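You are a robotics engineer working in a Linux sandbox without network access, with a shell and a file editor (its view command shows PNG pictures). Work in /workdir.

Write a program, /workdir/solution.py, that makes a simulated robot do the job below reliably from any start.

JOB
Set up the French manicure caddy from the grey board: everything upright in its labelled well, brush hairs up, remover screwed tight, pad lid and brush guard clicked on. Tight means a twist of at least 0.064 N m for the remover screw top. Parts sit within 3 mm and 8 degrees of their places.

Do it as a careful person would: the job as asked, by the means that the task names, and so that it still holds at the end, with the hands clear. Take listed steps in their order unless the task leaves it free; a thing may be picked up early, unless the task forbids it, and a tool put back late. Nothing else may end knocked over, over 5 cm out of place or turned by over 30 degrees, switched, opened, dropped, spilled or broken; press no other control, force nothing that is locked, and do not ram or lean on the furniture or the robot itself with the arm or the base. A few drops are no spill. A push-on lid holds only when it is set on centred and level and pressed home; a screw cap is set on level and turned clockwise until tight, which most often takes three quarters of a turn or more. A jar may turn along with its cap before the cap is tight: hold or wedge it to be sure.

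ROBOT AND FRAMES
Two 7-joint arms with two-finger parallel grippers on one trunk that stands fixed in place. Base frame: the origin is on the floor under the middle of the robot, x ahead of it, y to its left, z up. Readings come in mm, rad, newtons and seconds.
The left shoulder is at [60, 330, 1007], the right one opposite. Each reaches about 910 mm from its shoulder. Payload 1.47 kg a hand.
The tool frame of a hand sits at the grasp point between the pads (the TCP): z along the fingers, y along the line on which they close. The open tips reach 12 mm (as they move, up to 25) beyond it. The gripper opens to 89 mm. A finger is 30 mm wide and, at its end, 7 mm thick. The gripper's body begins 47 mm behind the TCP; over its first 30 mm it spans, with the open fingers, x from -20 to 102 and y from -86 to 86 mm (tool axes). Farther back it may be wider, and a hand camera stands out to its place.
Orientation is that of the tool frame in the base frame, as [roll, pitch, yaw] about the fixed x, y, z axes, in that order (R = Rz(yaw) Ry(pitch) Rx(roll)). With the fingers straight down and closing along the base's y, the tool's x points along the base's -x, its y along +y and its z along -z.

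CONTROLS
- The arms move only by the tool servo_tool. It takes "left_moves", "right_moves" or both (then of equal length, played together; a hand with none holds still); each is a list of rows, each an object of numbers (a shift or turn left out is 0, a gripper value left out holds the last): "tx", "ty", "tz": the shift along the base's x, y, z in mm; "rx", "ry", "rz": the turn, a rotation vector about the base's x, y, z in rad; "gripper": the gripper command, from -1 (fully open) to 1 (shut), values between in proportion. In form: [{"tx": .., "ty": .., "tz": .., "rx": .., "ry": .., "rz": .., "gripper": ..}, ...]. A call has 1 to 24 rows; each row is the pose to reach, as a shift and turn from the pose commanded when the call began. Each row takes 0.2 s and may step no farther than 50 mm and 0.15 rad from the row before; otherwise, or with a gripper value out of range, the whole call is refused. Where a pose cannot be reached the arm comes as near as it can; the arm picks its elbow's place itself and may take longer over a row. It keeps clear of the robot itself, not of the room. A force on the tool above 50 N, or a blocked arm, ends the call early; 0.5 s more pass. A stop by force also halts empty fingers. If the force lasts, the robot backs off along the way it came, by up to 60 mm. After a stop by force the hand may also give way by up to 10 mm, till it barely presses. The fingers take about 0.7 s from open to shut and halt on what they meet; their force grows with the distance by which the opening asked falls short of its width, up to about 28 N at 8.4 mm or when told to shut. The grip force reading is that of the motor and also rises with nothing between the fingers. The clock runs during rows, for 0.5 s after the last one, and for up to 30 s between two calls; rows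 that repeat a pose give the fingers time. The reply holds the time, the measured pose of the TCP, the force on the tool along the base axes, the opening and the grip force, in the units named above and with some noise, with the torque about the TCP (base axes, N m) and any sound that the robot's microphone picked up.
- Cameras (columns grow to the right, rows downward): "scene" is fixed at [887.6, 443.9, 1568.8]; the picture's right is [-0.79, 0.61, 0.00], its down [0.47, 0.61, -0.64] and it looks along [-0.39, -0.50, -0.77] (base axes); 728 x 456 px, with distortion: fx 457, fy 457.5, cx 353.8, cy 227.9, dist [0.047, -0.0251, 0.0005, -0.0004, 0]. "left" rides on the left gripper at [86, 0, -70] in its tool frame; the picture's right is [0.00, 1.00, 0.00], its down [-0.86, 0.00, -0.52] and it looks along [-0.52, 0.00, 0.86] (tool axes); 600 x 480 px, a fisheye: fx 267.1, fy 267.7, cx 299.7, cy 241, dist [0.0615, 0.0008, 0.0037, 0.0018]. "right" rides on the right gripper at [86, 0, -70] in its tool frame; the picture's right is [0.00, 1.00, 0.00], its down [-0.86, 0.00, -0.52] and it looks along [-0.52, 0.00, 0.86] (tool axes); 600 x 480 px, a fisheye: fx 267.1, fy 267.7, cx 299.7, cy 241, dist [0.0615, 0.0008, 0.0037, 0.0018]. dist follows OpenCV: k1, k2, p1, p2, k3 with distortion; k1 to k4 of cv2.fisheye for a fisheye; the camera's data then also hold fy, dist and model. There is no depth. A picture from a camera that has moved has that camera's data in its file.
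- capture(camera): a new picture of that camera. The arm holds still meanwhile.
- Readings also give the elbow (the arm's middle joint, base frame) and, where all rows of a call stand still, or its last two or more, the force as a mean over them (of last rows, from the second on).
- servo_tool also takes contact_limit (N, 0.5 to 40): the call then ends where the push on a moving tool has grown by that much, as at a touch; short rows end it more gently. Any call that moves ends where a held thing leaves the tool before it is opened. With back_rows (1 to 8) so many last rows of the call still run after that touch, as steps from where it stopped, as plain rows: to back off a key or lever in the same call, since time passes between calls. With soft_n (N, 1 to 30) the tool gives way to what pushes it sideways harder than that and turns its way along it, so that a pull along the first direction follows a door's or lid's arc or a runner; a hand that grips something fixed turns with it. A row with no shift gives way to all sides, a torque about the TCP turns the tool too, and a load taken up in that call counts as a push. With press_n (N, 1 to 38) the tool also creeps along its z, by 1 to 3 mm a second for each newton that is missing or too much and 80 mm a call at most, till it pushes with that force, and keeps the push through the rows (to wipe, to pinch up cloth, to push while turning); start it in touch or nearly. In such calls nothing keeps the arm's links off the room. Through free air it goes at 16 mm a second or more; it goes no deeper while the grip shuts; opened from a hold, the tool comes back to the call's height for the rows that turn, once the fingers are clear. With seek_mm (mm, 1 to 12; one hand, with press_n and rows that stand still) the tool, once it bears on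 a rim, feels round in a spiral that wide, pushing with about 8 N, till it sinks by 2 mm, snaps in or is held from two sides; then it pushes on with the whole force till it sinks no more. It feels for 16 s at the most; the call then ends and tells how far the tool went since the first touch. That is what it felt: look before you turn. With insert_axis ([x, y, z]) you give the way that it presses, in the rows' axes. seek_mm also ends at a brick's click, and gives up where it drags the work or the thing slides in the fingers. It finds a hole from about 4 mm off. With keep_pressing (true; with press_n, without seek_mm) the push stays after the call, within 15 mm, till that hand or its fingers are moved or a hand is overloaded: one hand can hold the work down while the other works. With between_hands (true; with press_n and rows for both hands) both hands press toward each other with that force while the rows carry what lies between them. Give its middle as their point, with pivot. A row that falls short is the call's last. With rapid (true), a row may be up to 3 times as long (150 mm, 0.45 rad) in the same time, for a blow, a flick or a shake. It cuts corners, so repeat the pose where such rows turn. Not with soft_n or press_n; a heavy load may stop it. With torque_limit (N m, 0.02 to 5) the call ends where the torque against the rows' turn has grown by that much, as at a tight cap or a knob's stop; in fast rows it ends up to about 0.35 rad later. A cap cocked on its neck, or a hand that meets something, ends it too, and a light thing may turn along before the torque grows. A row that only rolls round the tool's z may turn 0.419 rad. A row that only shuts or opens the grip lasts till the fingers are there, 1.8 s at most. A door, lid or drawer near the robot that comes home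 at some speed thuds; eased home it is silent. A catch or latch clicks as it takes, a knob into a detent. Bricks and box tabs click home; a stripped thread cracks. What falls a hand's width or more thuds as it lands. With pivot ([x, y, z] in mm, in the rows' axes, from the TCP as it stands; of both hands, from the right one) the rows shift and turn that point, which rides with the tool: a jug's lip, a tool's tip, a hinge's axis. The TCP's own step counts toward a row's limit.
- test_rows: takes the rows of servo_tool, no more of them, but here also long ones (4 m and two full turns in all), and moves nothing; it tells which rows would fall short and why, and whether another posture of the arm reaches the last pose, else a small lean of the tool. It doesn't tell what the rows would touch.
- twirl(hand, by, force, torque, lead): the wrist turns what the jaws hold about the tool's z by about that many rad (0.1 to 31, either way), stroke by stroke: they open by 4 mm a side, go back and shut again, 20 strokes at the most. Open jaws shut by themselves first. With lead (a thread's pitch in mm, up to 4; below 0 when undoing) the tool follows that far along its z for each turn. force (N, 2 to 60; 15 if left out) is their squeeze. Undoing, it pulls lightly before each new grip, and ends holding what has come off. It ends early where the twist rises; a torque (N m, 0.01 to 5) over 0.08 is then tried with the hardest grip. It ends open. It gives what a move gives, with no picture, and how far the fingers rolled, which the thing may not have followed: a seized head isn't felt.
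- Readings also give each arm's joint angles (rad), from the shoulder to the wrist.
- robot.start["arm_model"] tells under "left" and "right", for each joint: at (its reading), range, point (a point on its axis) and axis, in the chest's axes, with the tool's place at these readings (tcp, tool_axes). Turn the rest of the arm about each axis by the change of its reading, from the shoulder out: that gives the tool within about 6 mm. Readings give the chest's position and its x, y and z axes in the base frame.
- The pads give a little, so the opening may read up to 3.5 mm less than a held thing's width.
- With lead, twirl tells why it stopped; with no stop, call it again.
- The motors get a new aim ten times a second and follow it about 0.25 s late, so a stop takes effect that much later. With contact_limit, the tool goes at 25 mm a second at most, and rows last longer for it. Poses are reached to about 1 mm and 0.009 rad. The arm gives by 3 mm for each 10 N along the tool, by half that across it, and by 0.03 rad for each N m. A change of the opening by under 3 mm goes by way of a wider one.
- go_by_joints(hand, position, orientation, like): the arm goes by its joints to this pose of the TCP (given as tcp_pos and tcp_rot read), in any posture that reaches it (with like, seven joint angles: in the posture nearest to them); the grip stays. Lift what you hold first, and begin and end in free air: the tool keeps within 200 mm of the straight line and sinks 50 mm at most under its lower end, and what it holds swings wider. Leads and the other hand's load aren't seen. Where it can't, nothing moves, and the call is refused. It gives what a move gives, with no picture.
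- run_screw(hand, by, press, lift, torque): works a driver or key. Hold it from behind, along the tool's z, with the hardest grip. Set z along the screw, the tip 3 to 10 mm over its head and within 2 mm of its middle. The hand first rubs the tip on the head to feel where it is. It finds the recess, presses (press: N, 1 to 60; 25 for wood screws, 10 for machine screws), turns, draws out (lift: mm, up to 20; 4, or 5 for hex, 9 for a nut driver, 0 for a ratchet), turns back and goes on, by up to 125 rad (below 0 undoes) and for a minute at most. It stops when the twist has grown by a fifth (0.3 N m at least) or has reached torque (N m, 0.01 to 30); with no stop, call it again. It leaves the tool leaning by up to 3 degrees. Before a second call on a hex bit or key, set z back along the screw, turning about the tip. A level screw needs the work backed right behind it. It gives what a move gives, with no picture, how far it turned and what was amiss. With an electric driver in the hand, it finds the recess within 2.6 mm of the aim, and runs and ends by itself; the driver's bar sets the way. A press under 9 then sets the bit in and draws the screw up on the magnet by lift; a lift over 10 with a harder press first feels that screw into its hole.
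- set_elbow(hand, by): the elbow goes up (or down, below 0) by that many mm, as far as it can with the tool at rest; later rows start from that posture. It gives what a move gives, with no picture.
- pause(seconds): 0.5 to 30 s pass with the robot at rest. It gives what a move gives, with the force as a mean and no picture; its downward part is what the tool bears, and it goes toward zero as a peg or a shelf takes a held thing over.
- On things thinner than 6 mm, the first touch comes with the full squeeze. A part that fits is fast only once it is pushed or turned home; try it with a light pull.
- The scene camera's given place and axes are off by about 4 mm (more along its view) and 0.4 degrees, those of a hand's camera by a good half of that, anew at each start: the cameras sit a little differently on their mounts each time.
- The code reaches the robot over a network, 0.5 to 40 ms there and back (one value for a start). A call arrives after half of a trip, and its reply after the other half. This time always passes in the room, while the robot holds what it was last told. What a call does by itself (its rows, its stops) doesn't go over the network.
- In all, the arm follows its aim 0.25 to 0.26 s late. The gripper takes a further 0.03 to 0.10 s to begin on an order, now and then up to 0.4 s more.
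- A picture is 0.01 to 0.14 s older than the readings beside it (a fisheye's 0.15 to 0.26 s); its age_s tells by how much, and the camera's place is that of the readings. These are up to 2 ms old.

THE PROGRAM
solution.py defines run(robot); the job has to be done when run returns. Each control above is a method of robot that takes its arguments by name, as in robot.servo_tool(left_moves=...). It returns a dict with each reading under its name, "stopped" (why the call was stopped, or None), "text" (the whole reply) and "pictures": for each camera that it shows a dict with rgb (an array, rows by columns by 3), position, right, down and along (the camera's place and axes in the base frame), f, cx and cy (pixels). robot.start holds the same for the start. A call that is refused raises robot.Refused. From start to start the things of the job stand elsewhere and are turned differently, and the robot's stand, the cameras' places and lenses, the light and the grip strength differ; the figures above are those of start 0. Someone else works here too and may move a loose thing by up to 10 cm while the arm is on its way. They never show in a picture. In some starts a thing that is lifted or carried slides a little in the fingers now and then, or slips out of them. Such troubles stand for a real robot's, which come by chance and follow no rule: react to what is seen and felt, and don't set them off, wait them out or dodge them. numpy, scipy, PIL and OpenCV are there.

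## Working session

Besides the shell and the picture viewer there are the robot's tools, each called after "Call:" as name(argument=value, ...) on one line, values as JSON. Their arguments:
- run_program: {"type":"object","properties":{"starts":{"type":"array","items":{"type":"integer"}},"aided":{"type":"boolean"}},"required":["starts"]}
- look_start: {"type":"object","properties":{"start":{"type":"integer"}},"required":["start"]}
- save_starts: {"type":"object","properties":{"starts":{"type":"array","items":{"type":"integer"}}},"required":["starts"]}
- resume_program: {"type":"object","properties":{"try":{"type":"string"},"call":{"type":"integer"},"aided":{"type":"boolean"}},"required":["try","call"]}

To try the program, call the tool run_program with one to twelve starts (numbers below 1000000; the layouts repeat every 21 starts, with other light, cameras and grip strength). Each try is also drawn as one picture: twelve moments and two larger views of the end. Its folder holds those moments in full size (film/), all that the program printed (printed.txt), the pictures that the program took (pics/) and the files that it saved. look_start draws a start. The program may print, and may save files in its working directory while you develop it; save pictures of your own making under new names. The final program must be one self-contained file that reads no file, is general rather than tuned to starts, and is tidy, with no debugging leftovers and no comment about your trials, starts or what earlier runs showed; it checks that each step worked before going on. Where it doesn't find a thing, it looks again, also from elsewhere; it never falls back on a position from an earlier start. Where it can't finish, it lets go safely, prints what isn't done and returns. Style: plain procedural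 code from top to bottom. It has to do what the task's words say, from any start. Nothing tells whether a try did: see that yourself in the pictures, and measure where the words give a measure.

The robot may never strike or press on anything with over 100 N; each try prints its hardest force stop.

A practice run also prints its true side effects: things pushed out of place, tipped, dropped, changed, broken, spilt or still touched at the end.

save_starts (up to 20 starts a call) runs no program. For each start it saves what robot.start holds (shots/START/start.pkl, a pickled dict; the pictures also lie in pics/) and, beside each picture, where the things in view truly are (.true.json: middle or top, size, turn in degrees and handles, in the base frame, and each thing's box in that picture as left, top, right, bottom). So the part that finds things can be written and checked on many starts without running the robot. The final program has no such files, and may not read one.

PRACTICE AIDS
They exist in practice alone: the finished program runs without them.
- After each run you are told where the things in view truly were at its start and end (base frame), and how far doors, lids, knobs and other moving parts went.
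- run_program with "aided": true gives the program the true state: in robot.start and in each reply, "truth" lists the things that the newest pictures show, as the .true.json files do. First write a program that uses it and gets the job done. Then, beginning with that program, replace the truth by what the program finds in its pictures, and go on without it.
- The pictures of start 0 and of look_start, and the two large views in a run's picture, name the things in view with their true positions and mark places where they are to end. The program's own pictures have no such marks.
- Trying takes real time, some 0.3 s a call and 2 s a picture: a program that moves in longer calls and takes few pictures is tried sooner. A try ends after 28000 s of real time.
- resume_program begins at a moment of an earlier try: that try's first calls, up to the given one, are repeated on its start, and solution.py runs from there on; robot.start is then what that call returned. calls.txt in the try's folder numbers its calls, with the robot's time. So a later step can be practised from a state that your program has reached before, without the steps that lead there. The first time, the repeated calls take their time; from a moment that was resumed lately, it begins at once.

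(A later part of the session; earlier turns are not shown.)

```bash
cd /workdir && cat src/30_caddy.py src/40_parts.py src/50_find.py
```

```text
# ---------------------------------------------------------------- the caddy

def caddy_outline():
    """Points, tangents and the way out of the pink, for the top's rim and the printed rings."""
    rows = []
    for x, y, _, radius in WELLS.values():
        angles = np.linspace(0, 2 * np.pi, int(radius * 1.2) + 6, endpoint=False)
        rows += [(np.array([x, y, 0]) + radius * way, np.cross(UP, way), -way) for way in heading(angles)]
    for way in heading(np.arange(4) * np.pi / 2):
        along = np.cross(UP, way)
        depth, length = abs(way[:2] @ CADDY_HALF), abs(along[:2] @ CADDY_HALF)
        rows += [(depth * way + at * along, along, way) for at in np.arange(4 - length, length - 3, 8)]
    return [np.array(column) for column in zip(*rows)]


def caddy_picture(places):
    """How the caddy on its board looks from above, at points in its frame."""
    picture = np.full(places.shape[:2] + (3,), (135, 88, 25), np.float32)
    picture[(np.abs(places - BOARD_MIDDLE) < BOARD_HALF).all(-1)] = (95, 98, 100)
    picture[(np.abs(places) < CADDY_HALF).all(-1)] = (200, 160, 150)
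    for x, y, _, radius in WELLS.values():
        picture[np.linalg.norm(places - (x, y), axis=-1) < radius - 1] = (125, 92, 85)
    return picture


def spot_caddy(view):
    """The rough place and turn of the caddy in a picture, and how well it matches (up to 1)."""
    best = (None, 0.0)
    span = np.arange(-152, 153, 4.0)
    xs, ys = np.arange(150, 1050, 4.0), np.arange(-550, 550, 4.0)
    for height in np.arange(736, 870, 20):
        pixels = project(view, grid(xs, ys, [height])[:, :, 0])
        above = np.log(sample(view.image, pixels) + 20)
        for yaw in np.arange(-0.8, 0.81, 0.08):
            places = grid(span[14:-14], span) @ turn(yaw * UP)[:2, :2]
            match = cv2.matchTemplate(above, np.log(caddy_picture(places) + 20), cv2.TM_CCOEFF_NORMED)
            i, j = np.unravel_index(match.argmax(), match.shape)
            if match[i, j] > best[1]:
                best = (np.array([xs[i] - span[14], ys[j] - span[0], height, yaw]), match[i, j])
    return best


def caddy_edges(view, caddy, reach):
    """The points of the caddy's outline that this view shows, and the edges found near them."""
    points, tangents, outward = caddy_outline()
    world, rotation = from_caddy(points, caddy), turn(caddy[3] * UP)
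    seen = shows(view, world) & (unit(view.eye - world)[:, 2] > 0.3)
    seen &= ~hidden(view.eye, world, S.places)
    if reach > 4:
        seen &= (np.abs(points[:, :2]) > CADDY_HALF - 1).any(1)
    if not seen.any():
        return points[seen], np.zeros((0, 2)), np.zeros((0, 2)), np.zeros(0)
    tangents, outward = tangents[seen] @ rotation.T, outward[seen] @ rotation.T
    pink = np.median(sample(view.image, project(view, world[seen] - 4 * outward)), axis=0)
    return (points[seen],) + find_edges(view, world[seen], tangents, outward, reach, pink)


def fit_caddy(views, spread, reaches, mount_spread=None):
    """Refines the caddy's place and, with mount_spread, the cameras' mounts. Returns the support."""
    def mounted(x):
        if mount_spread is not None:
            for view in views:
                mount_camera(view, x[4:].reshape(2, 6)[HANDS.index(view.hand)])

    def observe(x, reach):
        mounted(x)
        points, found, normal, contrast = zip(*[caddy_edges(view, x[:4], reach) for view in views])

        def predict(y):
            mounted(y)
            return np.concatenate([project(view, from_caddy(p, y[:4])) for view, p in zip(views, points)])
        return predict, np.concatenate(found), np.concatenate(normal), np.concatenate(contrast)

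    start = S.caddy
    if mount_spread is not None:
        start = np.concatenate([start] + [S.mount[hand] for hand in HANDS])
        spread = np.concatenate([spread, mount_spread, mount_spread])
    x, support = fit_edges(start, spread, observe, reaches)
    if support > 0.3:
        S.caddy = x[:4]
        if mount_spread is not None:
            S.mount = dict(zip(HANDS, x[4:].reshape(2, 6)))
    mounted(np.concatenate([S.caddy] + [S.mount[hand] for hand in HANDS]))
    return support


# ---------------------------------------------------------------- the parts

def corners(name):
    return np.array([corner[:2] for corner in PROFILES[name]], float)


def length(name):
    return PROFILES[name][-1][0]


def middle_of(name):
    foot, axis = S.places[name]
    return foot + axis * length(name) / 2


def across(axis):
    """Two directions square to an axis (or to each of many) and to each other."""
    first = unit(np.cross(axis, np.where(np.abs(axis[..., 2:]) < 0.7, UP, [1.0, 0.0, 0.0])))
    return first, np.cross(axis, first)


def inside(name, place, points, margin):
    """Which points lie in a part that is grown by margin."""
    heights, radii = corners(name)[1:-1].T
    offset = points - place[0]
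    height = offset @ place[1]
    radius = np.sqrt(np.maximum((offset * offset).sum(-1) - height * height, 0))
    return ((height > heights[0] - margin) & (height < length(name) + margin)
            & (radius < np.interp(height, heights, radii) + margin))


def hidden(eye, points, places, margin=2.0):
    """Which points the parts at these places hide from an eye."""
    result = np.zeros(len(points), bool)
    rays = unit(eye - points)
    for name, (foot, axis) in places.items():
        size = np.hypot(length(name) / 2, corners(name)[:, 1].max()) + 2
        middle = foot + axis * length(name) / 2 - points
        nearest = (middle * rays).sum(1)
        close = (middle * middle).sum(1) - nearest ** 2 < size ** 2
        steps = np.maximum(nearest[close, None] + np.arange(-size, size, 2), 1.0)
        on_rays = points[close, None] + steps[..., None] * rays[close, None]
        result[close] |= inside(name, (foot, axis), on_rays, margin).any(1)
    return result


def part_outline(name, place, eye):
    """The edges of a part that an eye sees: points, tangents and outward directions."""
    foot, axis = place
    shape, colours = corners(name), [corner[2] for corner in PROFILES[name]]
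    eye_height = (eye - foot) @ axis
    eye_radius = np.linalg.norm(eye - foot - eye_height * axis) + 1e-6
    front = unit(eye - foot - eye_height * axis + 1e-6 * across(axis)[0])
    side = np.cross(axis, front)
    runs = np.diff(shape, axis=0)
    normals = unit(runs[:, ::-1] * [-1, 1])
    rows = []

    def facing(k, angles):
        return (normals[k, 0] * (eye_height - shape[k, 0])
                + normals[k, 1] * (eye_radius * np.cos(angles) - shape[k, 1])) > 0

    for k, (height, radius) in enumerate(shape[:-1]):
        if runs[k, 0] > 2.5:
            cosine = (radius - normals[k, 0] / normals[k, 1] * (eye_height - height)) / eye_radius
            for angle in np.arccos(cosine) * np.array([1, -1]) if abs(cosine) < 0.97 else ():
                way = np.cos(angle) * front + np.sin(angle) * side
                run = runs[k, 0] * axis + runs[k, 1] * way
                count = int(np.linalg.norm(run) * np.linalg.norm(np.cross(unit(run), unit(eye - foot))) / 3) + 1
                rows += [(foot + height * axis + radius * way + run * (i + 0.5) / count, unit(run), way)
                         for i in range(count)]
        if k > 0:
            angles = np.linspace(0, 2 * np.pi, int(radius * 1.6) + 4, endpoint=False)
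            below, above = facing(k - 1, angles), facing(k, angles)
            convex = runs[k - 1, 1] * runs[k, 0] > runs[k - 1, 0] * runs[k, 1]
            sharp = normals[k - 1] @ normals[k] < 0.4 or len(set(colours[k - 1:k + 1]) & set(COLOURS)) == 2
            for angle in angles[((below != above) & convex) | (below & above & sharp)]:
                way = np.cos(angle) * front + np.sin(angle) * side
                rows.append((foot + height * axis + radius * way, np.cross(axis, way), way))
    points, tangents, outward = (np.array(column) for column in zip(*rows))
    seen = ~hidden(eye, points, {name: place}, -0.4)
    return points[seen], tangents[seen], outward[seen]


def fit_part(name, place, views, shift=5.0, tilt=0.2, reaches=(4, 3, 2, 2)):
    """Refines a part's place on the edges in the views. Returns the place and its support.

    shift (one number, or three along the base's axes) and tilt tell how far it may be off.
    """
    others = {other: where for other, where in S.places.items() if other != name}
    middle = place[0] + place[1] * length(name) / 2
    first, second = across(place[1])

    def motion(x):
        return middle + x[:3], turn(x[3] * first + x[4] * second)

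    def placed(x):
        centre, rotation = motion(x)
        return centre + rotation @ (place[0] - middle), rotation @ place[1]

    def observe(x, reach):
        centre, rotation = motion(x)
        seen, edges = [], []
        for view in views:
            points, tangents, outward = part_outline(name, placed(x), view.eye)
            keep = shows(view, points) & ~hidden(view.eye, points, others) & ~in_caddy(view.eye, points)
            if keep.any():
                seen.append((view, (points[keep] - centre) @ rotation))
                edges.append(find_edges(view, points[keep], tangents[keep], outward[keep], reach))

        def predict(y):
            centre, rotation = motion(y)
            return np.concatenate([project(view, centre + points @ rotation.T) for view, points in seen])
        return [predict] + ([np.concatenate(column) for column in zip(*edges)] or [[], [], []])

    x, support = fit_edges(np.zeros(5), np.r_[np.ones(3) * shift, tilt, tilt] / 3, observe, reaches)
    return placed(x), support


def in_caddy(eye, points):
    """Which points lie down in a well or behind the caddy, as seen from an eye."""
    low, eye = to_caddy(points), to_caddy(eye)
    on_top = low + (eye - low) * (-low[:, 2:] / np.maximum(eye[2] - low[:, 2:], 1))
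    return (low[:, 2] < 0.5) & (np.abs(on_top[:, :2]) < CADDY_HALF + 1).all(1)


# ---------------------------------------------------------------- finding parts

def balance_colours(views):
    """Sets each camera's gain so that the board reads as a neutral grey of 100."""
    board = from_caddy(grid(np.arange(-160, 70, 10), np.r_[-310:-150:10, 160:310:10], [BOARD_Z]).reshape(-1, 3))
    for hand in HANDS:
        colours = [sample(view.image, project(view, board[shows(view, board)])) for view in views if view.hand == hand]
        S.gain[hand] = np.float32(100 / np.median(np.concatenate(colours), axis=0))


def sort_colours(view):
    """Sorts a view's pixels into colour bins, and notes how much each bin speaks for each colour.

    A colour counts for more the rarer it is, on the table and off it.
    """
    red, green, blue = np.moveaxis(view.image * S.gain[view.hand], 2, 0)
    level = (red + green + blue) / 3 + 15
    hues = np.stack([np.log(level / 115), (red - green) / level, (blue - green) / level])
    flat = (grid(*map(np.arange, level.shape))[..., ::-1] - view.centre) / view.focal
    spread = np.linalg.norm(flat, axis=-1, keepdims=True)
    angle = spread / (1 + view.dist[0] * spread ** 2)
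    rays = np.concatenate([unit(flat) * np.sin(angle), np.cos(angle)], -1) @ view.axes.T
    ends = to_caddy(view.eye + rays * (view.eye[2] - S.caddy[2] - TABLE_Z) / np.maximum(-rays[..., 2:], 0.01))
    off_table = (ends[..., 0] < WORK_LOW[0] + 15) | (np.abs(ends[..., 1]) > WORK_HIGH[1] + 80)
    cells = np.int32((hues - HUE_LOW[:, None, None]) / HUE_STEP[:, None, None])
    bins = np.ravel_multi_index((off_table, *cells), (2,) + HUE_BINS, mode="clip")
    counts = np.bincount(bins[view.free > 0], minlength=2 * np.prod(HUE_BINS)).reshape((2,) + HUE_BINS)
    usual = ndimage.gaussian_filter(counts / (counts.sum((1, 2, 3), keepdims=True) + 1), (0, 0.7, 0.7, 0.7)).ravel()
    present, bins = np.unique(bins, return_inverse=True)
    view.bins = np.uint16((bins.reshape(level.shape) + 1) * (view.free > 0))
    view.odds = {None: np.zeros(len(present) + 1, np.float32)}
    for colour in list(COLOURS) + list(MIXED):
        ratio = colour_share(colour)[present % np.prod(HUE_BINS)] / (usual[present] + 2e-6)
        view.odds[colour] = np.float32(np.r_[0, np.minimum(np.log(0.15 + ratio), 2.5)])


@cache
def colour_share(colour):
    """How the pixels of a colour are shared among the bins."""
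    if colour in MIXED:
        return np.mean([colour_share(plain) for plain in MIXED[colour]], axis=0)
    mean, spread = COLOURS[colour]
    hues = HUE_LOW + (grid(*map(np.arange, HUE_BINS)) + 0.5) * HUE_STEP
    share = (1 + (((hues - mean) / spread) ** 2).sum(-1) / 8) ** -5.5
    return (share / share.sum()).ravel()


def bins_at(view, bins, points):
    pixels = np.int32(project(view, points) + 0.5)
    return bins[np.clip(pixels[..., 1], 0, bins.shape[0] - 1), np.clip(pixels[..., 0], 0, bins.shape[1] - 1)]


def unclaimed_bins(view, name):
    """A view's colour bins, blanked where the other known parts are."""
    if not hasattr(view, "bins"):
        sort_colours(view)
    taken = np.zeros(view.bins.shape, np.uint8)
    for other, (foot, axis) in S.places.items():
        if other != name and unit(foot - view.eye) @ view.axes[:, 2] > 0.1:
            ways = heading(np.arange(16) * np.pi / 8)[:, :2] @ np.array(across(axis))
            rings = [project(view, foot + height * axis + (radius + 1.5) * ways) for height, radius in corners(other)]
            for pair in zip(rings, rings[1:]):
                cv2.fillConvexPoly(taken, cv2.convexHull(np.int32(np.concatenate(pair) + 0.5)), 1)
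    return view.bins * (1 - taken)


@cache
def surface_points(name, count=120):
    """Evenly spread points on a part: their coordinates, normals and colours, in its own frame."""
    shape = corners(name)
    runs = np.diff(shape, axis=0)
    steps = (np.arange(50) + 0.5) / 50
    fine = (shape[:-1, None] + runs[:, None] * steps[:, None]).reshape(-1, 2)
    area = np.cumsum(fine[:, 1] * np.repeat(np.linalg.norm(runs, axis=1), 50))
    index = np.searchsorted(area, (np.arange(count) + 0.5) / count * area[-1])
    ways, normals = heading(np.arange(count) * 2.39996), unit(runs[:, ::-1] * [-1, 1])[index // 50]
    return (ways * fine[index, 1:] + UP * fine[index, :1], ways * normals[:, 1:] + UP * normals[:, :1],
            [PROFILES[name][k][2] for k in index // 50])


def colour_match(name, middles, axes, views, bins, count=120):
    """How well the views' colours agree with a part at each of many places."""
    points, normals, colours = surface_points(name, count)
    frames = np.stack([*across(axes), axes], 1)
    points, normals = middles[:, None] + (points - UP * length(name) / 2) @ frames, normals @ frames
    total = np.zeros(len(middles))
    for view, view_bins in zip(views, bins):
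        facing = np.maximum(np.einsum("hpk,hk->hp", normals, unit(view.eye - middles)), 0)
        found = bins_at(view, view_bins, points)
        for colour in set(colours):
            chosen = np.array([c == colour for c in colours])
            total += (view.odds[colour][found[:, chosen]] * facing[:, chosen]).sum(1)
    return total * 4 / count / len(views)


def views_of(point, views, most=6):
    """The nearest views that show a point."""
    showing = [view for view in views if shows(view, point[None])[0]]
    return sorted(showing, key=lambda view: np.linalg.norm(view.eye - point))[:most]


def ground(points):
    """The height of the table, the board or the caddy under points."""
    flat = to_caddy(points)[..., :2]
    height = np.where((np.abs(flat - BOARD_MIDDLE) < BOARD_HALF).all(-1), BOARD_Z, TABLE_Z)
    on_caddy = (np.abs(flat) < CADDY_HALF).all(-1)
    if on_caddy.any():
        height[on_caddy] = 0
        for x, y, depth, radius in WELLS.values():
            height[np.hypot(flat[..., 0] - x, flat[..., 1] - y) < radius + 1] = -depth
    return height + S.caddy[2]


def air_under(name, feet, axes):
    """How far a part would sink from each of many places; negative if it is in the ground."""
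    shape = np.vstack([corners(name), (0, corners(name)[1, 1])])
    ways = heading(np.arange(8) * np.pi / 4)
    rings = (shape[:, None, :1] * UP + shape[:, None, 1:] * ways).reshape(-1, 3)
    points = feet[:, None] + rings @ np.stack([*across(axes), axes], 1)
    return (points[..., 2] - ground(points)).min(1)


def match_part(name, middles, axes, views, bins, shift, tilt):
    """Starting from the best of many guesses, the resting place where a part's colours match best."""
    random = np.random.default_rng(0)
    for count in (40, 40, 60, 60, 120, 120, 120):
        air = air_under(name, middles - axes * length(name) / 2, axes)
        middles = middles - UP * (air - np.clip(air, 0, 14 if name == "brush" else 1))[:, None]
        order = np.argsort(-colour_match(name, middles, axes, views, bins, count))
        parents = order[np.arange(70) % min(5, len(order))]
        noise = random.normal(size=(2, 70, 3)) * (np.arange(70) >= 5)[:, None]
        middles, axes = middles[parents] + shift * noise[0], unit(axes[parents] + tilt * noise[1])
        shift, tilt = 0.7 * shift, 0.75 * tilt
    return middles[0] - axes[0] * length(name) / 2, axes[0]


def unsupported(name, place):
    """By how much a part at a place hangs in the air or sinks into the ground."""
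    if name in CLOSURES and CLOSURES[name][0] in S.places:
        if np.linalg.norm(place[0] - goal_of(name)[0]) < overlap(name) + 4:
            return 0.0
    air = air_under(name, place[0][None], place[1][None])[0]
    return max(-air - 2, air - (14 if name == "brush" else 2), 0)


def judge(name, place, views, bins):
    """Fits a part on the edges. Returns its place and how sure that is, from 0 to 1."""
    (foot, axis), support = fit_part(name, place, views)
    match = colour_match(name, (foot + axis * length(name) / 2)[None], axis[None], views, bins)[0]
    amiss = unsupported(name, (foot, axis))
    return (foot, axis), support * np.clip(match, 0.01, 1) ** 0.5 * (0.96 + 0.04 * axis[2]) / (1 + amiss / 20)


def identify(name, point, views, bins):
    """Tries a part standing, leaning, lying and upside down, with its telltale at a point."""
    height = TELLTALE[name][0]
    shift = 2 + np.interp(height, *corners(name)[1:-1].T) / 4
    tilt = min(0.3, 2 * shift / length(name))
    around = heading(np.arange(72) * np.pi / 36)
    leaning, steep = unit(UP + 0.35 * around[::6]), unit(UP + np.vstack([around[::6], 2 * around[3::6]]))
    best = (None, 0.0)
    for ways, play in ((UP[None], 0), (leaning, tilt), (np.vstack([around, steep, -steep]), tilt), (-leaning, tilt)):
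        axes = np.tile(ways, (3, 1))
        middles = point + axes * (length(name) / 2 - height + np.repeat([-9, 0, 9], len(ways))[:, None])
        place = match_part(name, middles, axes, views, bins, shift, play)
        best = max(best, judge(name, place, views, bins), key=lambda result: result[1])
    return best


def search(names, views, low, high):
    """Seeks parts in a box of the caddy's frame, and notes the places of those it finds."""
    cells = from_caddy(grid(*[np.arange(a, b, 3.5) for a, b in zip(low, high)])).astype(np.float32)
    pixels = []
    for view in views:
        pixel = np.int32(project(view, cells) + 0.5)
        index = np.ravel_multi_index((pixel[..., 1], pixel[..., 0]), view.free.shape, mode="clip")
        pixels.append(np.int32(index * (np.linalg.norm(cells - view.eye, axis=-1) < 420)))
    for name in names:
        S.places.pop(name, None)
    for name in names:
        height, colour = TELLTALE[name]
        radius = np.interp(height, *corners(name)[1:-1].T)
        bins = {id(view): unclaimed_bins(view, name) for view in views}
        odds = [view.odds[colour][bins[id(view)].ravel()][index] for view, index in zip(views, pixels)]
        votes = ndimage.gaussian_filter(sum(odds) / (sum(o != 0 for o in odds) + 1.5), min(radius, 14) / 8)
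        best = (None, 0.0)
        if S.tries[name] and (name in WELLS or CLOSURES[name][0] in S.places):
            near = views_of(goal_of(name)[0], views)
            best = judge(name, goal_of(name), near, [bins[id(view)] for view in near]) if near else best
        for _ in range(6):
            peak = cells[np.unravel_index(votes.argmax(), votes.shape)].astype(float)
            if votes.max() < 0.1 or best[1] > 0.55:
                break
            votes[np.linalg.norm(cells - peak, axis=-1) < radius + 14] = 0
            near = views_of(peak, views)
            if len(near) > 1:
                best = max(best, identify(name, peak, near, [bins[id(view)] for view in near]), key=lambda r: r[1])
        S.sure[name] = best[1]
        if best[1] > 0.3:
            S.places[name] = best[0]
```

```bash
cd /workdir && cat src/60_move.py src/70_plan.py
```

```text
# ---------------------------------------------------------------- moving
# A tool's pose is (x, y, z, roll, lean x, lean y): the fingers point down, are rolled about
# the vertical, and then lean toward (lean x, lean y) by the length of that vector.

def rotation_of(poses):
    swing = poses[..., [5, 4, 3]] * [1, -1, 0]
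    return turn(swing) @ turn(poses[..., 3:4] * UP) @ FINGERS_DOWN


def pose_of(positions, rotations, near):
    """Poses from positions and rotations, their rolls as close as can be to near."""
    fingers = rotations[..., 2]
    lean = unit(fingers[..., :2]) * np.arccos(np.clip(-fingers[..., 2:], -1, 1))
    poses = np.concatenate([positions, 0 * lean[..., :1], lean], -1)
    rolled = np.swapaxes(rotation_of(poses), -1, -2) @ rotations
    poses[..., 3] = near + wrap(np.arctan2(rolled[..., 0, 1], rolled[..., 0, 0]) - near)
    return poses


def raised(pose, height):
    return pose + np.array([0, 0, height, 0, 0, 0])


def rolled(pose, angle):
    return pose + np.array([0, 0, 0, angle, 0, 0])


def wrist_of(hand, positions, rotations):
    """Where the wrist is, seen from the shoulder."""
    return positions - 247 * rotations[..., 2] - SHOULDER[hand]


def bearing(vectors):
    return np.arctan2(vectors[..., 1], vectors[..., 0])


def arm_poses(hand, positions, rotations):
    """Poses whose rolls keep the wrist's last joint nearest to its middle."""
    return pose_of(positions, rotations, bearing(wrist_of(hand, positions, rotations)))


def effort(hand, poses):
    """How awkward poses are for an arm; infinite where they are out of its reach."""
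    rotations = rotation_of(poses)
    fingers, wrist = rotations[..., 2], wrist_of(hand, poses[:, :3], rotations)
    along = (wrist * fingers).sum(1)
    span = np.hypot(np.linalg.norm(wrist - along[:, None] * fingers, axis=1) - 76, along)
    roll, outward = np.abs(poses[:, 3] - bearing(wrist)), unit(wrist[:, :2])
    ahead = (poses[:, 4:] * outward).sum(1)
    aside = np.linalg.norm(poses[:, 4:] - ahead[:, None] * outward, axis=1)
    excess = np.maximum([(span - 600) / 35, (170 - wrist[:, 0]) / 25, (roll - 2.3) / 0.4, -1.5 * ahead, aside], 0)
    return np.where((span < 645) & (wrist[:, 0] > 120) & (roll < 3), (excess ** 2).sum(0) + 0.05 * roll ** 2, np.inf)


def call(control, **arguments):
    reply = getattr(S.robot, control)(**arguments)
    S.reply.update(reply)
    return reply


def tool(hand):
    return np.array(S.reply[hand + "_tcp_pos"]), Rotation.from_euler("xyz", S.reply[hand + "_tcp_rot"]).as_matrix()


def measured(hand):
    return pose_of(*tool(hand), S.aim[hand][3])


def opening(hand):
    return S.reply[hand + "_grip_width"]


def line(start, end, step, angle=0.13):
    """Poses that lead from start to end in steps of at most step and angle."""
    change = end - start
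    count = max(np.linalg.norm(change[:3]) / step, (abs(change[3]) + np.linalg.norm(change[4:])) / angle, 1)
    return np.linspace(start, end, int(np.ceil(count)) + 1)[1:]


def rows_for(hand, poses):
    aim = S.aim[hand]
    turns = Rotation.from_matrix(rotation_of(poses) @ rotation_of(aim).T).as_rotvec()
    return [dict(zip(("tx", "ty", "tz", "rx", "ry", "rz"), row.tolist()))
            for row in np.hstack([poses[:, :3] - aim[:3], turns])]


def reachable(hand, poses):
    """Whether the arm can go through these poses from where it is."""
    legs = zip([S.aim[hand]] + poses, poses)
    path = np.vstack([line(start, end, 400, 0.9) for start, end in legs])[:24]
    try:
        return "every row is in reach" in call("test_rows", **{hand + "_moves": rows_for(hand, path)})["text"]
    except S.robot.Refused:
        return False


def play(hand, poses, width=None, **options):
    """Moves through poses. Returns whether a limit in the options ended that early."""
    for first in range(0, len(poses), 22):
        part, start = poses[first:first + 22], S.aim[hand]
        rows = rows_for(hand, part)
        if width is not None:
            rows[0]["gripper"] = float(np.clip(1 - 2 * width / FULLY_OPEN, -1, 1))
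        reply = call("servo_tool", **{hand + "_moves": rows}, **options)
        stop = reply["stopped"] or ""
        S.snapped |= "snap" in reply["text"] or "click" in reply["text"]
        if "row's line" in stop:
            way = unit(part[-1, :3] - start[:3])
            S.aim[hand] = np.r_[start[:3] + way * (way @ (tool(hand)[0] - start[:3])), part[-1, 3:]]
        elif stop or "out of reach" in reply["text"] or "press_n" in options:
            passed = part[np.argmin(np.linalg.norm(rotation_of(part) - tool(hand)[1], axis=(1, 2)))]
            S.aim[hand] = pose_of(*tool(hand), passed[3])
        else:
            S.aim[hand] = part[-1]
        if "left the tool" in stop or (stop and not options):
            raise Trouble(f"the {hand} arm was stopped: {stop}")
        if stop:
            return True
    return False


def move(hand, pose, step=20.0, angle=0.13, **options):
    return play(hand, line(S.aim[hand], pose, step, angle), **options)


def set_opening(hand, width):
    play(hand, S.aim[hand][None], width)


def creep(hand, pose):
    """Goes slowly to a pose, making up for how far the tool is now off its aim."""
    S.aim[hand] = S.aim[hand] + 0.7 * (measured(hand) - S.aim[hand])
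    return move(hand, pose, 4.0, contact_limit=5)


def capture(hand):
    picture = call("capture", camera=hand)["pictures"][hand]
    return make_view(picture, hand, {side: tool(side) for side in HANDS}, {side: opening(side) for side in HANDS})


def look(hand):
    """A view taken once the arm has come to rest."""
    play(hand, S.aim[hand][None])
    return capture(hand)


# ---------------------------------------------------------------- keeping clear

@cache
def gripper_points(*widths):
    """Points on the gripper at these openings, in the tool frame."""
    boxes = [box for width in widths for box in gripper_boxes(width)[:6]] + gripper_boxes(max(widths))[6:]
    return np.float32(np.vstack([box_points(box, 5 if box[5] > -15 else 9 if box[4] > -130 else 14) for box in boxes]))


def part_points(name, place, count):
    foot, axis = place
    points = surface_points(name, count)[0] * ([1.1, 1.1, 1] if name in STAGES[0] else 1)
    return foot + points @ np.stack([*across(axis), axis])


def map_cells(points):
    cells = np.int32((points[..., :2] - MAP_LOW) / MAP_STEP)
    last = np.int32((MAP_HIGH - MAP_LOW) / MAP_STEP) - 1
    return np.clip(cells[..., 0], 0, last[0]), np.clip(cells[..., 1], 0, last[1])


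def map_points():
    return grid(*[np.arange(low + MAP_STEP / 2, high, MAP_STEP) for low, high in zip(MAP_LOW, MAP_HIGH)], [0])[:, :, 0]


def height_map(leave_out=()):
    """The height of what stands on the table, grown sideways by each of the MARGINS.

    Beyond the work area, where other things are kept, a wall is assumed.
    """
    points = map_points()
    x, y, _ = np.moveaxis(to_caddy(points), 2, 0)
    heights = np.where((np.abs(x - BOARD_MIDDLE[0]) < BOARD_HALF[0]) & (np.abs(y) < BOARD_HALF[1]), BOARD_Z, TABLE_Z)
    heights[(np.abs(x) < CADDY_HALF[0]) & (np.abs(y) < CADDY_HALF[1])] = 0
    for at_x, at_y, half_x, half_y, top in FIXTURES:
        heights[(np.abs(x - at_x) < half_x) & (np.abs(y - at_y) < half_y)] = top
    beyond = np.maximum(x - 80, np.abs(y) - WORK_HIGH[1])
    for name in set(leave_out) & set(S.places):
        middle = to_caddy(middle_of(name))
        if max(middle[0] - 80, abs(middle[1]) - WORK_HIGH[1]) > -20:
            beyond[np.hypot(x - middle[0], y - middle[1]) < 60] = 0
    heights[beyond > 0] = TABLE_Z + 15
    heights[beyond > 25] = TABLE_Z + 45
    heights[x > 240] = TABLE_Z + 150
    heights = np.float32(heights + S.caddy[2] + 1)
    for name in set(S.places) - set(leave_out):
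        skin = part_points(name, S.places[name], 5000)
        np.maximum.at(heights, map_cells(skin), skin[:, 2] + 4)
    discs = [cv2.getStructuringElement(cv2.MORPH_ELLIPSE, (int(2 * m / MAP_STEP) + 1,) * 2) for m in MARGINS]
    return np.stack([cv2.dilate(heights, disc) for disc in discs], -1)


def depth_in(heights, poses, points):
    """How far the tool would have to rise from each pose for its points to clear each map."""
    world = np.float32(poses[:, None, :3]) + points @ np.float32(np.swapaxes(rotation_of(poses), 1, 2))
    return (heights[map_cells(world)] - world[..., 2:]).max(1)


def travel(hand, pose, width=None):
    """Goes to a pose, rising over what is in the way; ends above it if it is too near to things."""
    points, step, floor = gripper_points(round(opening(hand)), round(width or opening(hand))), 44.0, 90
    leave_out = ()
    if S.load and S.load.hand == hand:
        points, step, floor = np.vstack([points, part_points(S.load.name, S.load.hold, 600)]), 24.0, TABLE_Z
        leave_out = (S.load.name,)
    heights = np.maximum(height_map(leave_out)[..., -1:], S.caddy[2] + floor - 20)
    way = np.vstack([S.aim[hand], line(S.aim[hand], pose, step)])
    fine = np.linspace(way[0], way[-1], 4 * len(way) - 3)
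    needed = ndimage.maximum_filter1d(fine[:, 2] + depth_in(heights, fine, points)[:, 0] + 20, 9)[::4]
    needed = np.minimum(np.maximum.accumulate(needed), np.maximum.accumulate(needed[::-1])[::-1])
    way[:, 2] = np.maximum(way[:, 2], needed)
    lift = [way[0]] * (2 if way[0, 2] > S.aim[hand][2] + 1 else 0)
    stations = [S.aim[hand]] + lift + list(way[1:])
    play(hand, np.vstack([line(start, end, step + 1, 0.135) for start, end in zip(stations, stations[1:])]), width)


def joints(hand):
    return np.array(S.reply[hand + "_joint angles"])


def park(hand):
    """Takes an arm to its side, and back into the posture that it first had there."""
    home = np.array([330, 420 * SIDE[hand], 1030, 0.3 * SIDE[hand], 0, 0])
    if np.linalg.norm(S.aim[hand] - home) < 5:
        return
    if S.caddy is None:
        move(hand, home, 45)
    else:
        travel(hand, home)
    posture = S.posture.setdefault(hand, joints(hand))
    if np.abs(joints(hand) - posture).max() > 0.5:
        try:
            call("go_by_joints", hand=hand, position=home[:3].tolist(), like=posture.tolist(),
                 orientation=Rotation.from_matrix(rotation_of(home)).as_euler("xyz").tolist())
        except S.robot.Refused as refusal:
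            print(f"The {hand} arm keeps its posture: {refusal}")
        S.aim[hand] = pose_of(*tool(hand), home[3])


# ---------------------------------------------------------------- planning grips
# A hold is a part's place in the frame of the tool that grips it.

def goal_of(name):
    """The place where a part belongs."""
    if name in WELLS:
        x, y, depth, _ = WELLS[name]
        return from_caddy([x, y, -depth]), UP
    host, height, _ = CLOSURES[name]
    foot, axis = S.places[host]
    return foot + height * axis, axis


def overlap(name):
    """How deep a part goes into its well, or over what it closes."""
    return WELLS[name][2] if name in WELLS else length(CLOSURES[name][0]) - CLOSURES[name][1]


def hold_for(name, pitch, overshoot):
    """The hold with the fingers pitched against the axis, their tips overshooting the grip."""
    height, width = GRIPS[name]
    axis = np.array([np.sin(pitch), 0, -np.cos(pitch)])
    return (finger_reach(width) - overshoot) * UP - height * axis, axis


def holding(pose, hold, place):
    """The pose nearest to a pose at which a part in this hold is at a place."""
    rotation = rotation_of(pose)
    for _ in range(2):
        rotation = turn(np.cross(rotation @ hold[1], place[1])) @ rotation
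    return pose_of(place[0] - rotation @ hold[0], rotation, pose[3])


def grip_poses(name, place, hold, width, heights, hands, lift):
    """For each hand, the best poses that hold a part at a place, with their costs.

    The part may be spun about its axis at will. The fingers must be able to come straight
    down, opened to width, and the arm must also reach lift higher.
    """
    first, second = across(place[1])
    ways = heading(np.arange(36) * np.pi / 18)[:, :2] @ np.stack([first, second])
    frames = np.stack([np.cross(ways, place[1]), ways, np.tile(place[1], (36, 1))], -1)
    forward = unit(np.cross([0, 1, 0], hold[1]))
    rotations = frames @ np.stack([forward, np.cross(hold[1], forward), hold[1]])
    rotations = rotations[rotations[:, 2, 2] < 0.02]
    if not len(rotations):
        return {}
    positions = place[0] - rotations @ hold[0]
    poses = {hand: arm_poses(hand, positions, rotations) for hand in hands}
    costs = {hand: np.maximum(effort(hand, poses[hand]), effort(hand, raised(poses[hand], lift))) for hand in hands}
    kept = np.isfinite(np.min(list(costs.values()), axis=0))
    if not kept.any():
        return {}
    tried, points = poses[hands[0]][kept], gripper_points(width, GRIPS[name][1])
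    clear = (depth_in(heights, tried, points) < 0).sum(1)
    skin = part_points(name, hold, 600)
    sweep = np.swapaxes(rotations[kept], 1, 2)[:, None, :, 2] * np.arange(0, 60, 4)[:, None]
    passing = skin[None, None] - sweep[:, :, None]
    for box in np.reshape(gripper_boxes(width - 3), (-1, 3, 2)):
        if box[2, 1] > passing[..., 2].min():
            clear[((passing > box[:, 0]) & (passing < box[:, 1])).all(-1).any((1, 2))] = 0
    crowding = np.full(len(kept), np.inf)
    crowding[kept] = np.array([np.inf, 3, 1.2, 0.3, 0])[clear] + 3 * rotations[kept, 2, 1] ** 2
    totals = {hand: costs[hand] + crowding for hand in hands}
    return {hand: [(totals[hand][k], poses[hand][k]) for k in np.argsort(totals[hand])[:9:2] if np.isfinite(totals[hand][k])]
            for hand in hands}


def plans_for(name, goals, final):
    """Ways to take a part to one of the goals, the cheapest first."""
    heights = height_map((name, CLOSURES[name][0]) if final and name in CLOSURES else (name,))
    pitches = {"screw top": (0,), "pad lid": (0,), "brush guard": (0, 12, 24)}.get(name) if final else None
    plans = []
    for pitch, (overshoot, shallow), (gap, narrow) in product(pitches or (0, 12, 24, 36, 48, 60, 70, 80, 90),
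                                                              ((10, 0), (5, 0.5), (2.5, 2)), ((18, 0), (10, 0.7))):
        basic = shallow + narrow + pitch / 40 + (0 if final else 3)
        if len(plans) > 14 and basic > min(plan.cost for plan in plans) + 0.3:
            continue
        hold, width = hold_for(name, np.radians(pitch), overshoot), GRIPS[name][1] + gap
        picks = grip_poses(name, S.places[name], hold, width, heights, HANDS, 70)
        hands = [hand for hand in picks if picks[hand]]
        for goal in goals if hands else ():
            puts = grip_poses(name, goal, hold, width, heights, hands, 50)
            for hand in puts:
                for (pick_cost, pick), (put_cost, put) in zip(picks[hand], puts[hand]):
                    plans.append(SimpleNamespace(name=name, hand=hand, hold=hold, width=width, pick=pick, put=put,
                                                 goal=goal, final=final, cost=basic + pick_cost + put_cost))
    return sorted(plans, key=lambda plan: plan.cost)


def free_spots(name, count=4):
    """Roomy places on the board where a part can stand within the reach of both hands."""
    heights = height_map((name,))[..., 0]
    room = ndimage.distance_transform_edt(np.abs(heights - S.caddy[2] - BOARD_Z - 1) < 1) * MAP_STEP
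    spots = from_caddy(grid(np.arange(-150, 60, 10), np.arange(-300, 301, 10), [BOARD_Z]).reshape(-1, 3))
    above = np.tile(FINGERS_DOWN, (len(spots), 1, 1))
    strain = [np.minimum(effort(hand, arm_poses(hand, spots + 130 * UP, above)), 4) for hand in HANDS]
    spare = room[map_cells(spots)] - corners(name)[:, 1].max()
    costs = np.where(spare > 4, np.sum(strain, 0) - np.minimum(spare, 30) / 10, np.inf)
    costs += np.linalg.norm(spots - S.places[name][0], axis=1) / 400
    chosen = []
    while len(chosen) < count and np.isfinite(costs.min()):
        chosen.append((spots[costs.argmin()], UP))
        costs[np.linalg.norm(spots - chosen[-1][0], axis=1) < 60] = np.inf
    return chosen


def best_plan(name):
    """The cheapest way for a part to its goal, or else to a spot from which it gets there."""
    plans = plans_for(name, [goal_of(name)], True)
    if (not plans or plans[0].cost > 5) and name not in S.relayed:
        plans += plans_for(name, free_spots(name), False)
    return sorted(plans, key=lambda plan: plan.cost)


def first_reachable(plans):
    """The first of the plans that the arm can follow."""
    refused = []
    for plan in plans:
        route = np.r_[plan.pick, plan.put] * np.tile([0.01, 0.01, 0.01, 1, 1, 1], 2)
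        if len(refused) < 20 and not any(hand == plan.hand and np.abs(route - other).max() < 0.15 for hand, other in refused):
            park(OTHER[plan.hand])
            if reachable(plan.hand, [raised(plan.pick, 70), plan.pick, raised(plan.pick, 70), raised(plan.put, 55), plan.put]):
                return plan
            refused.append((plan.hand, route))
    return None
```

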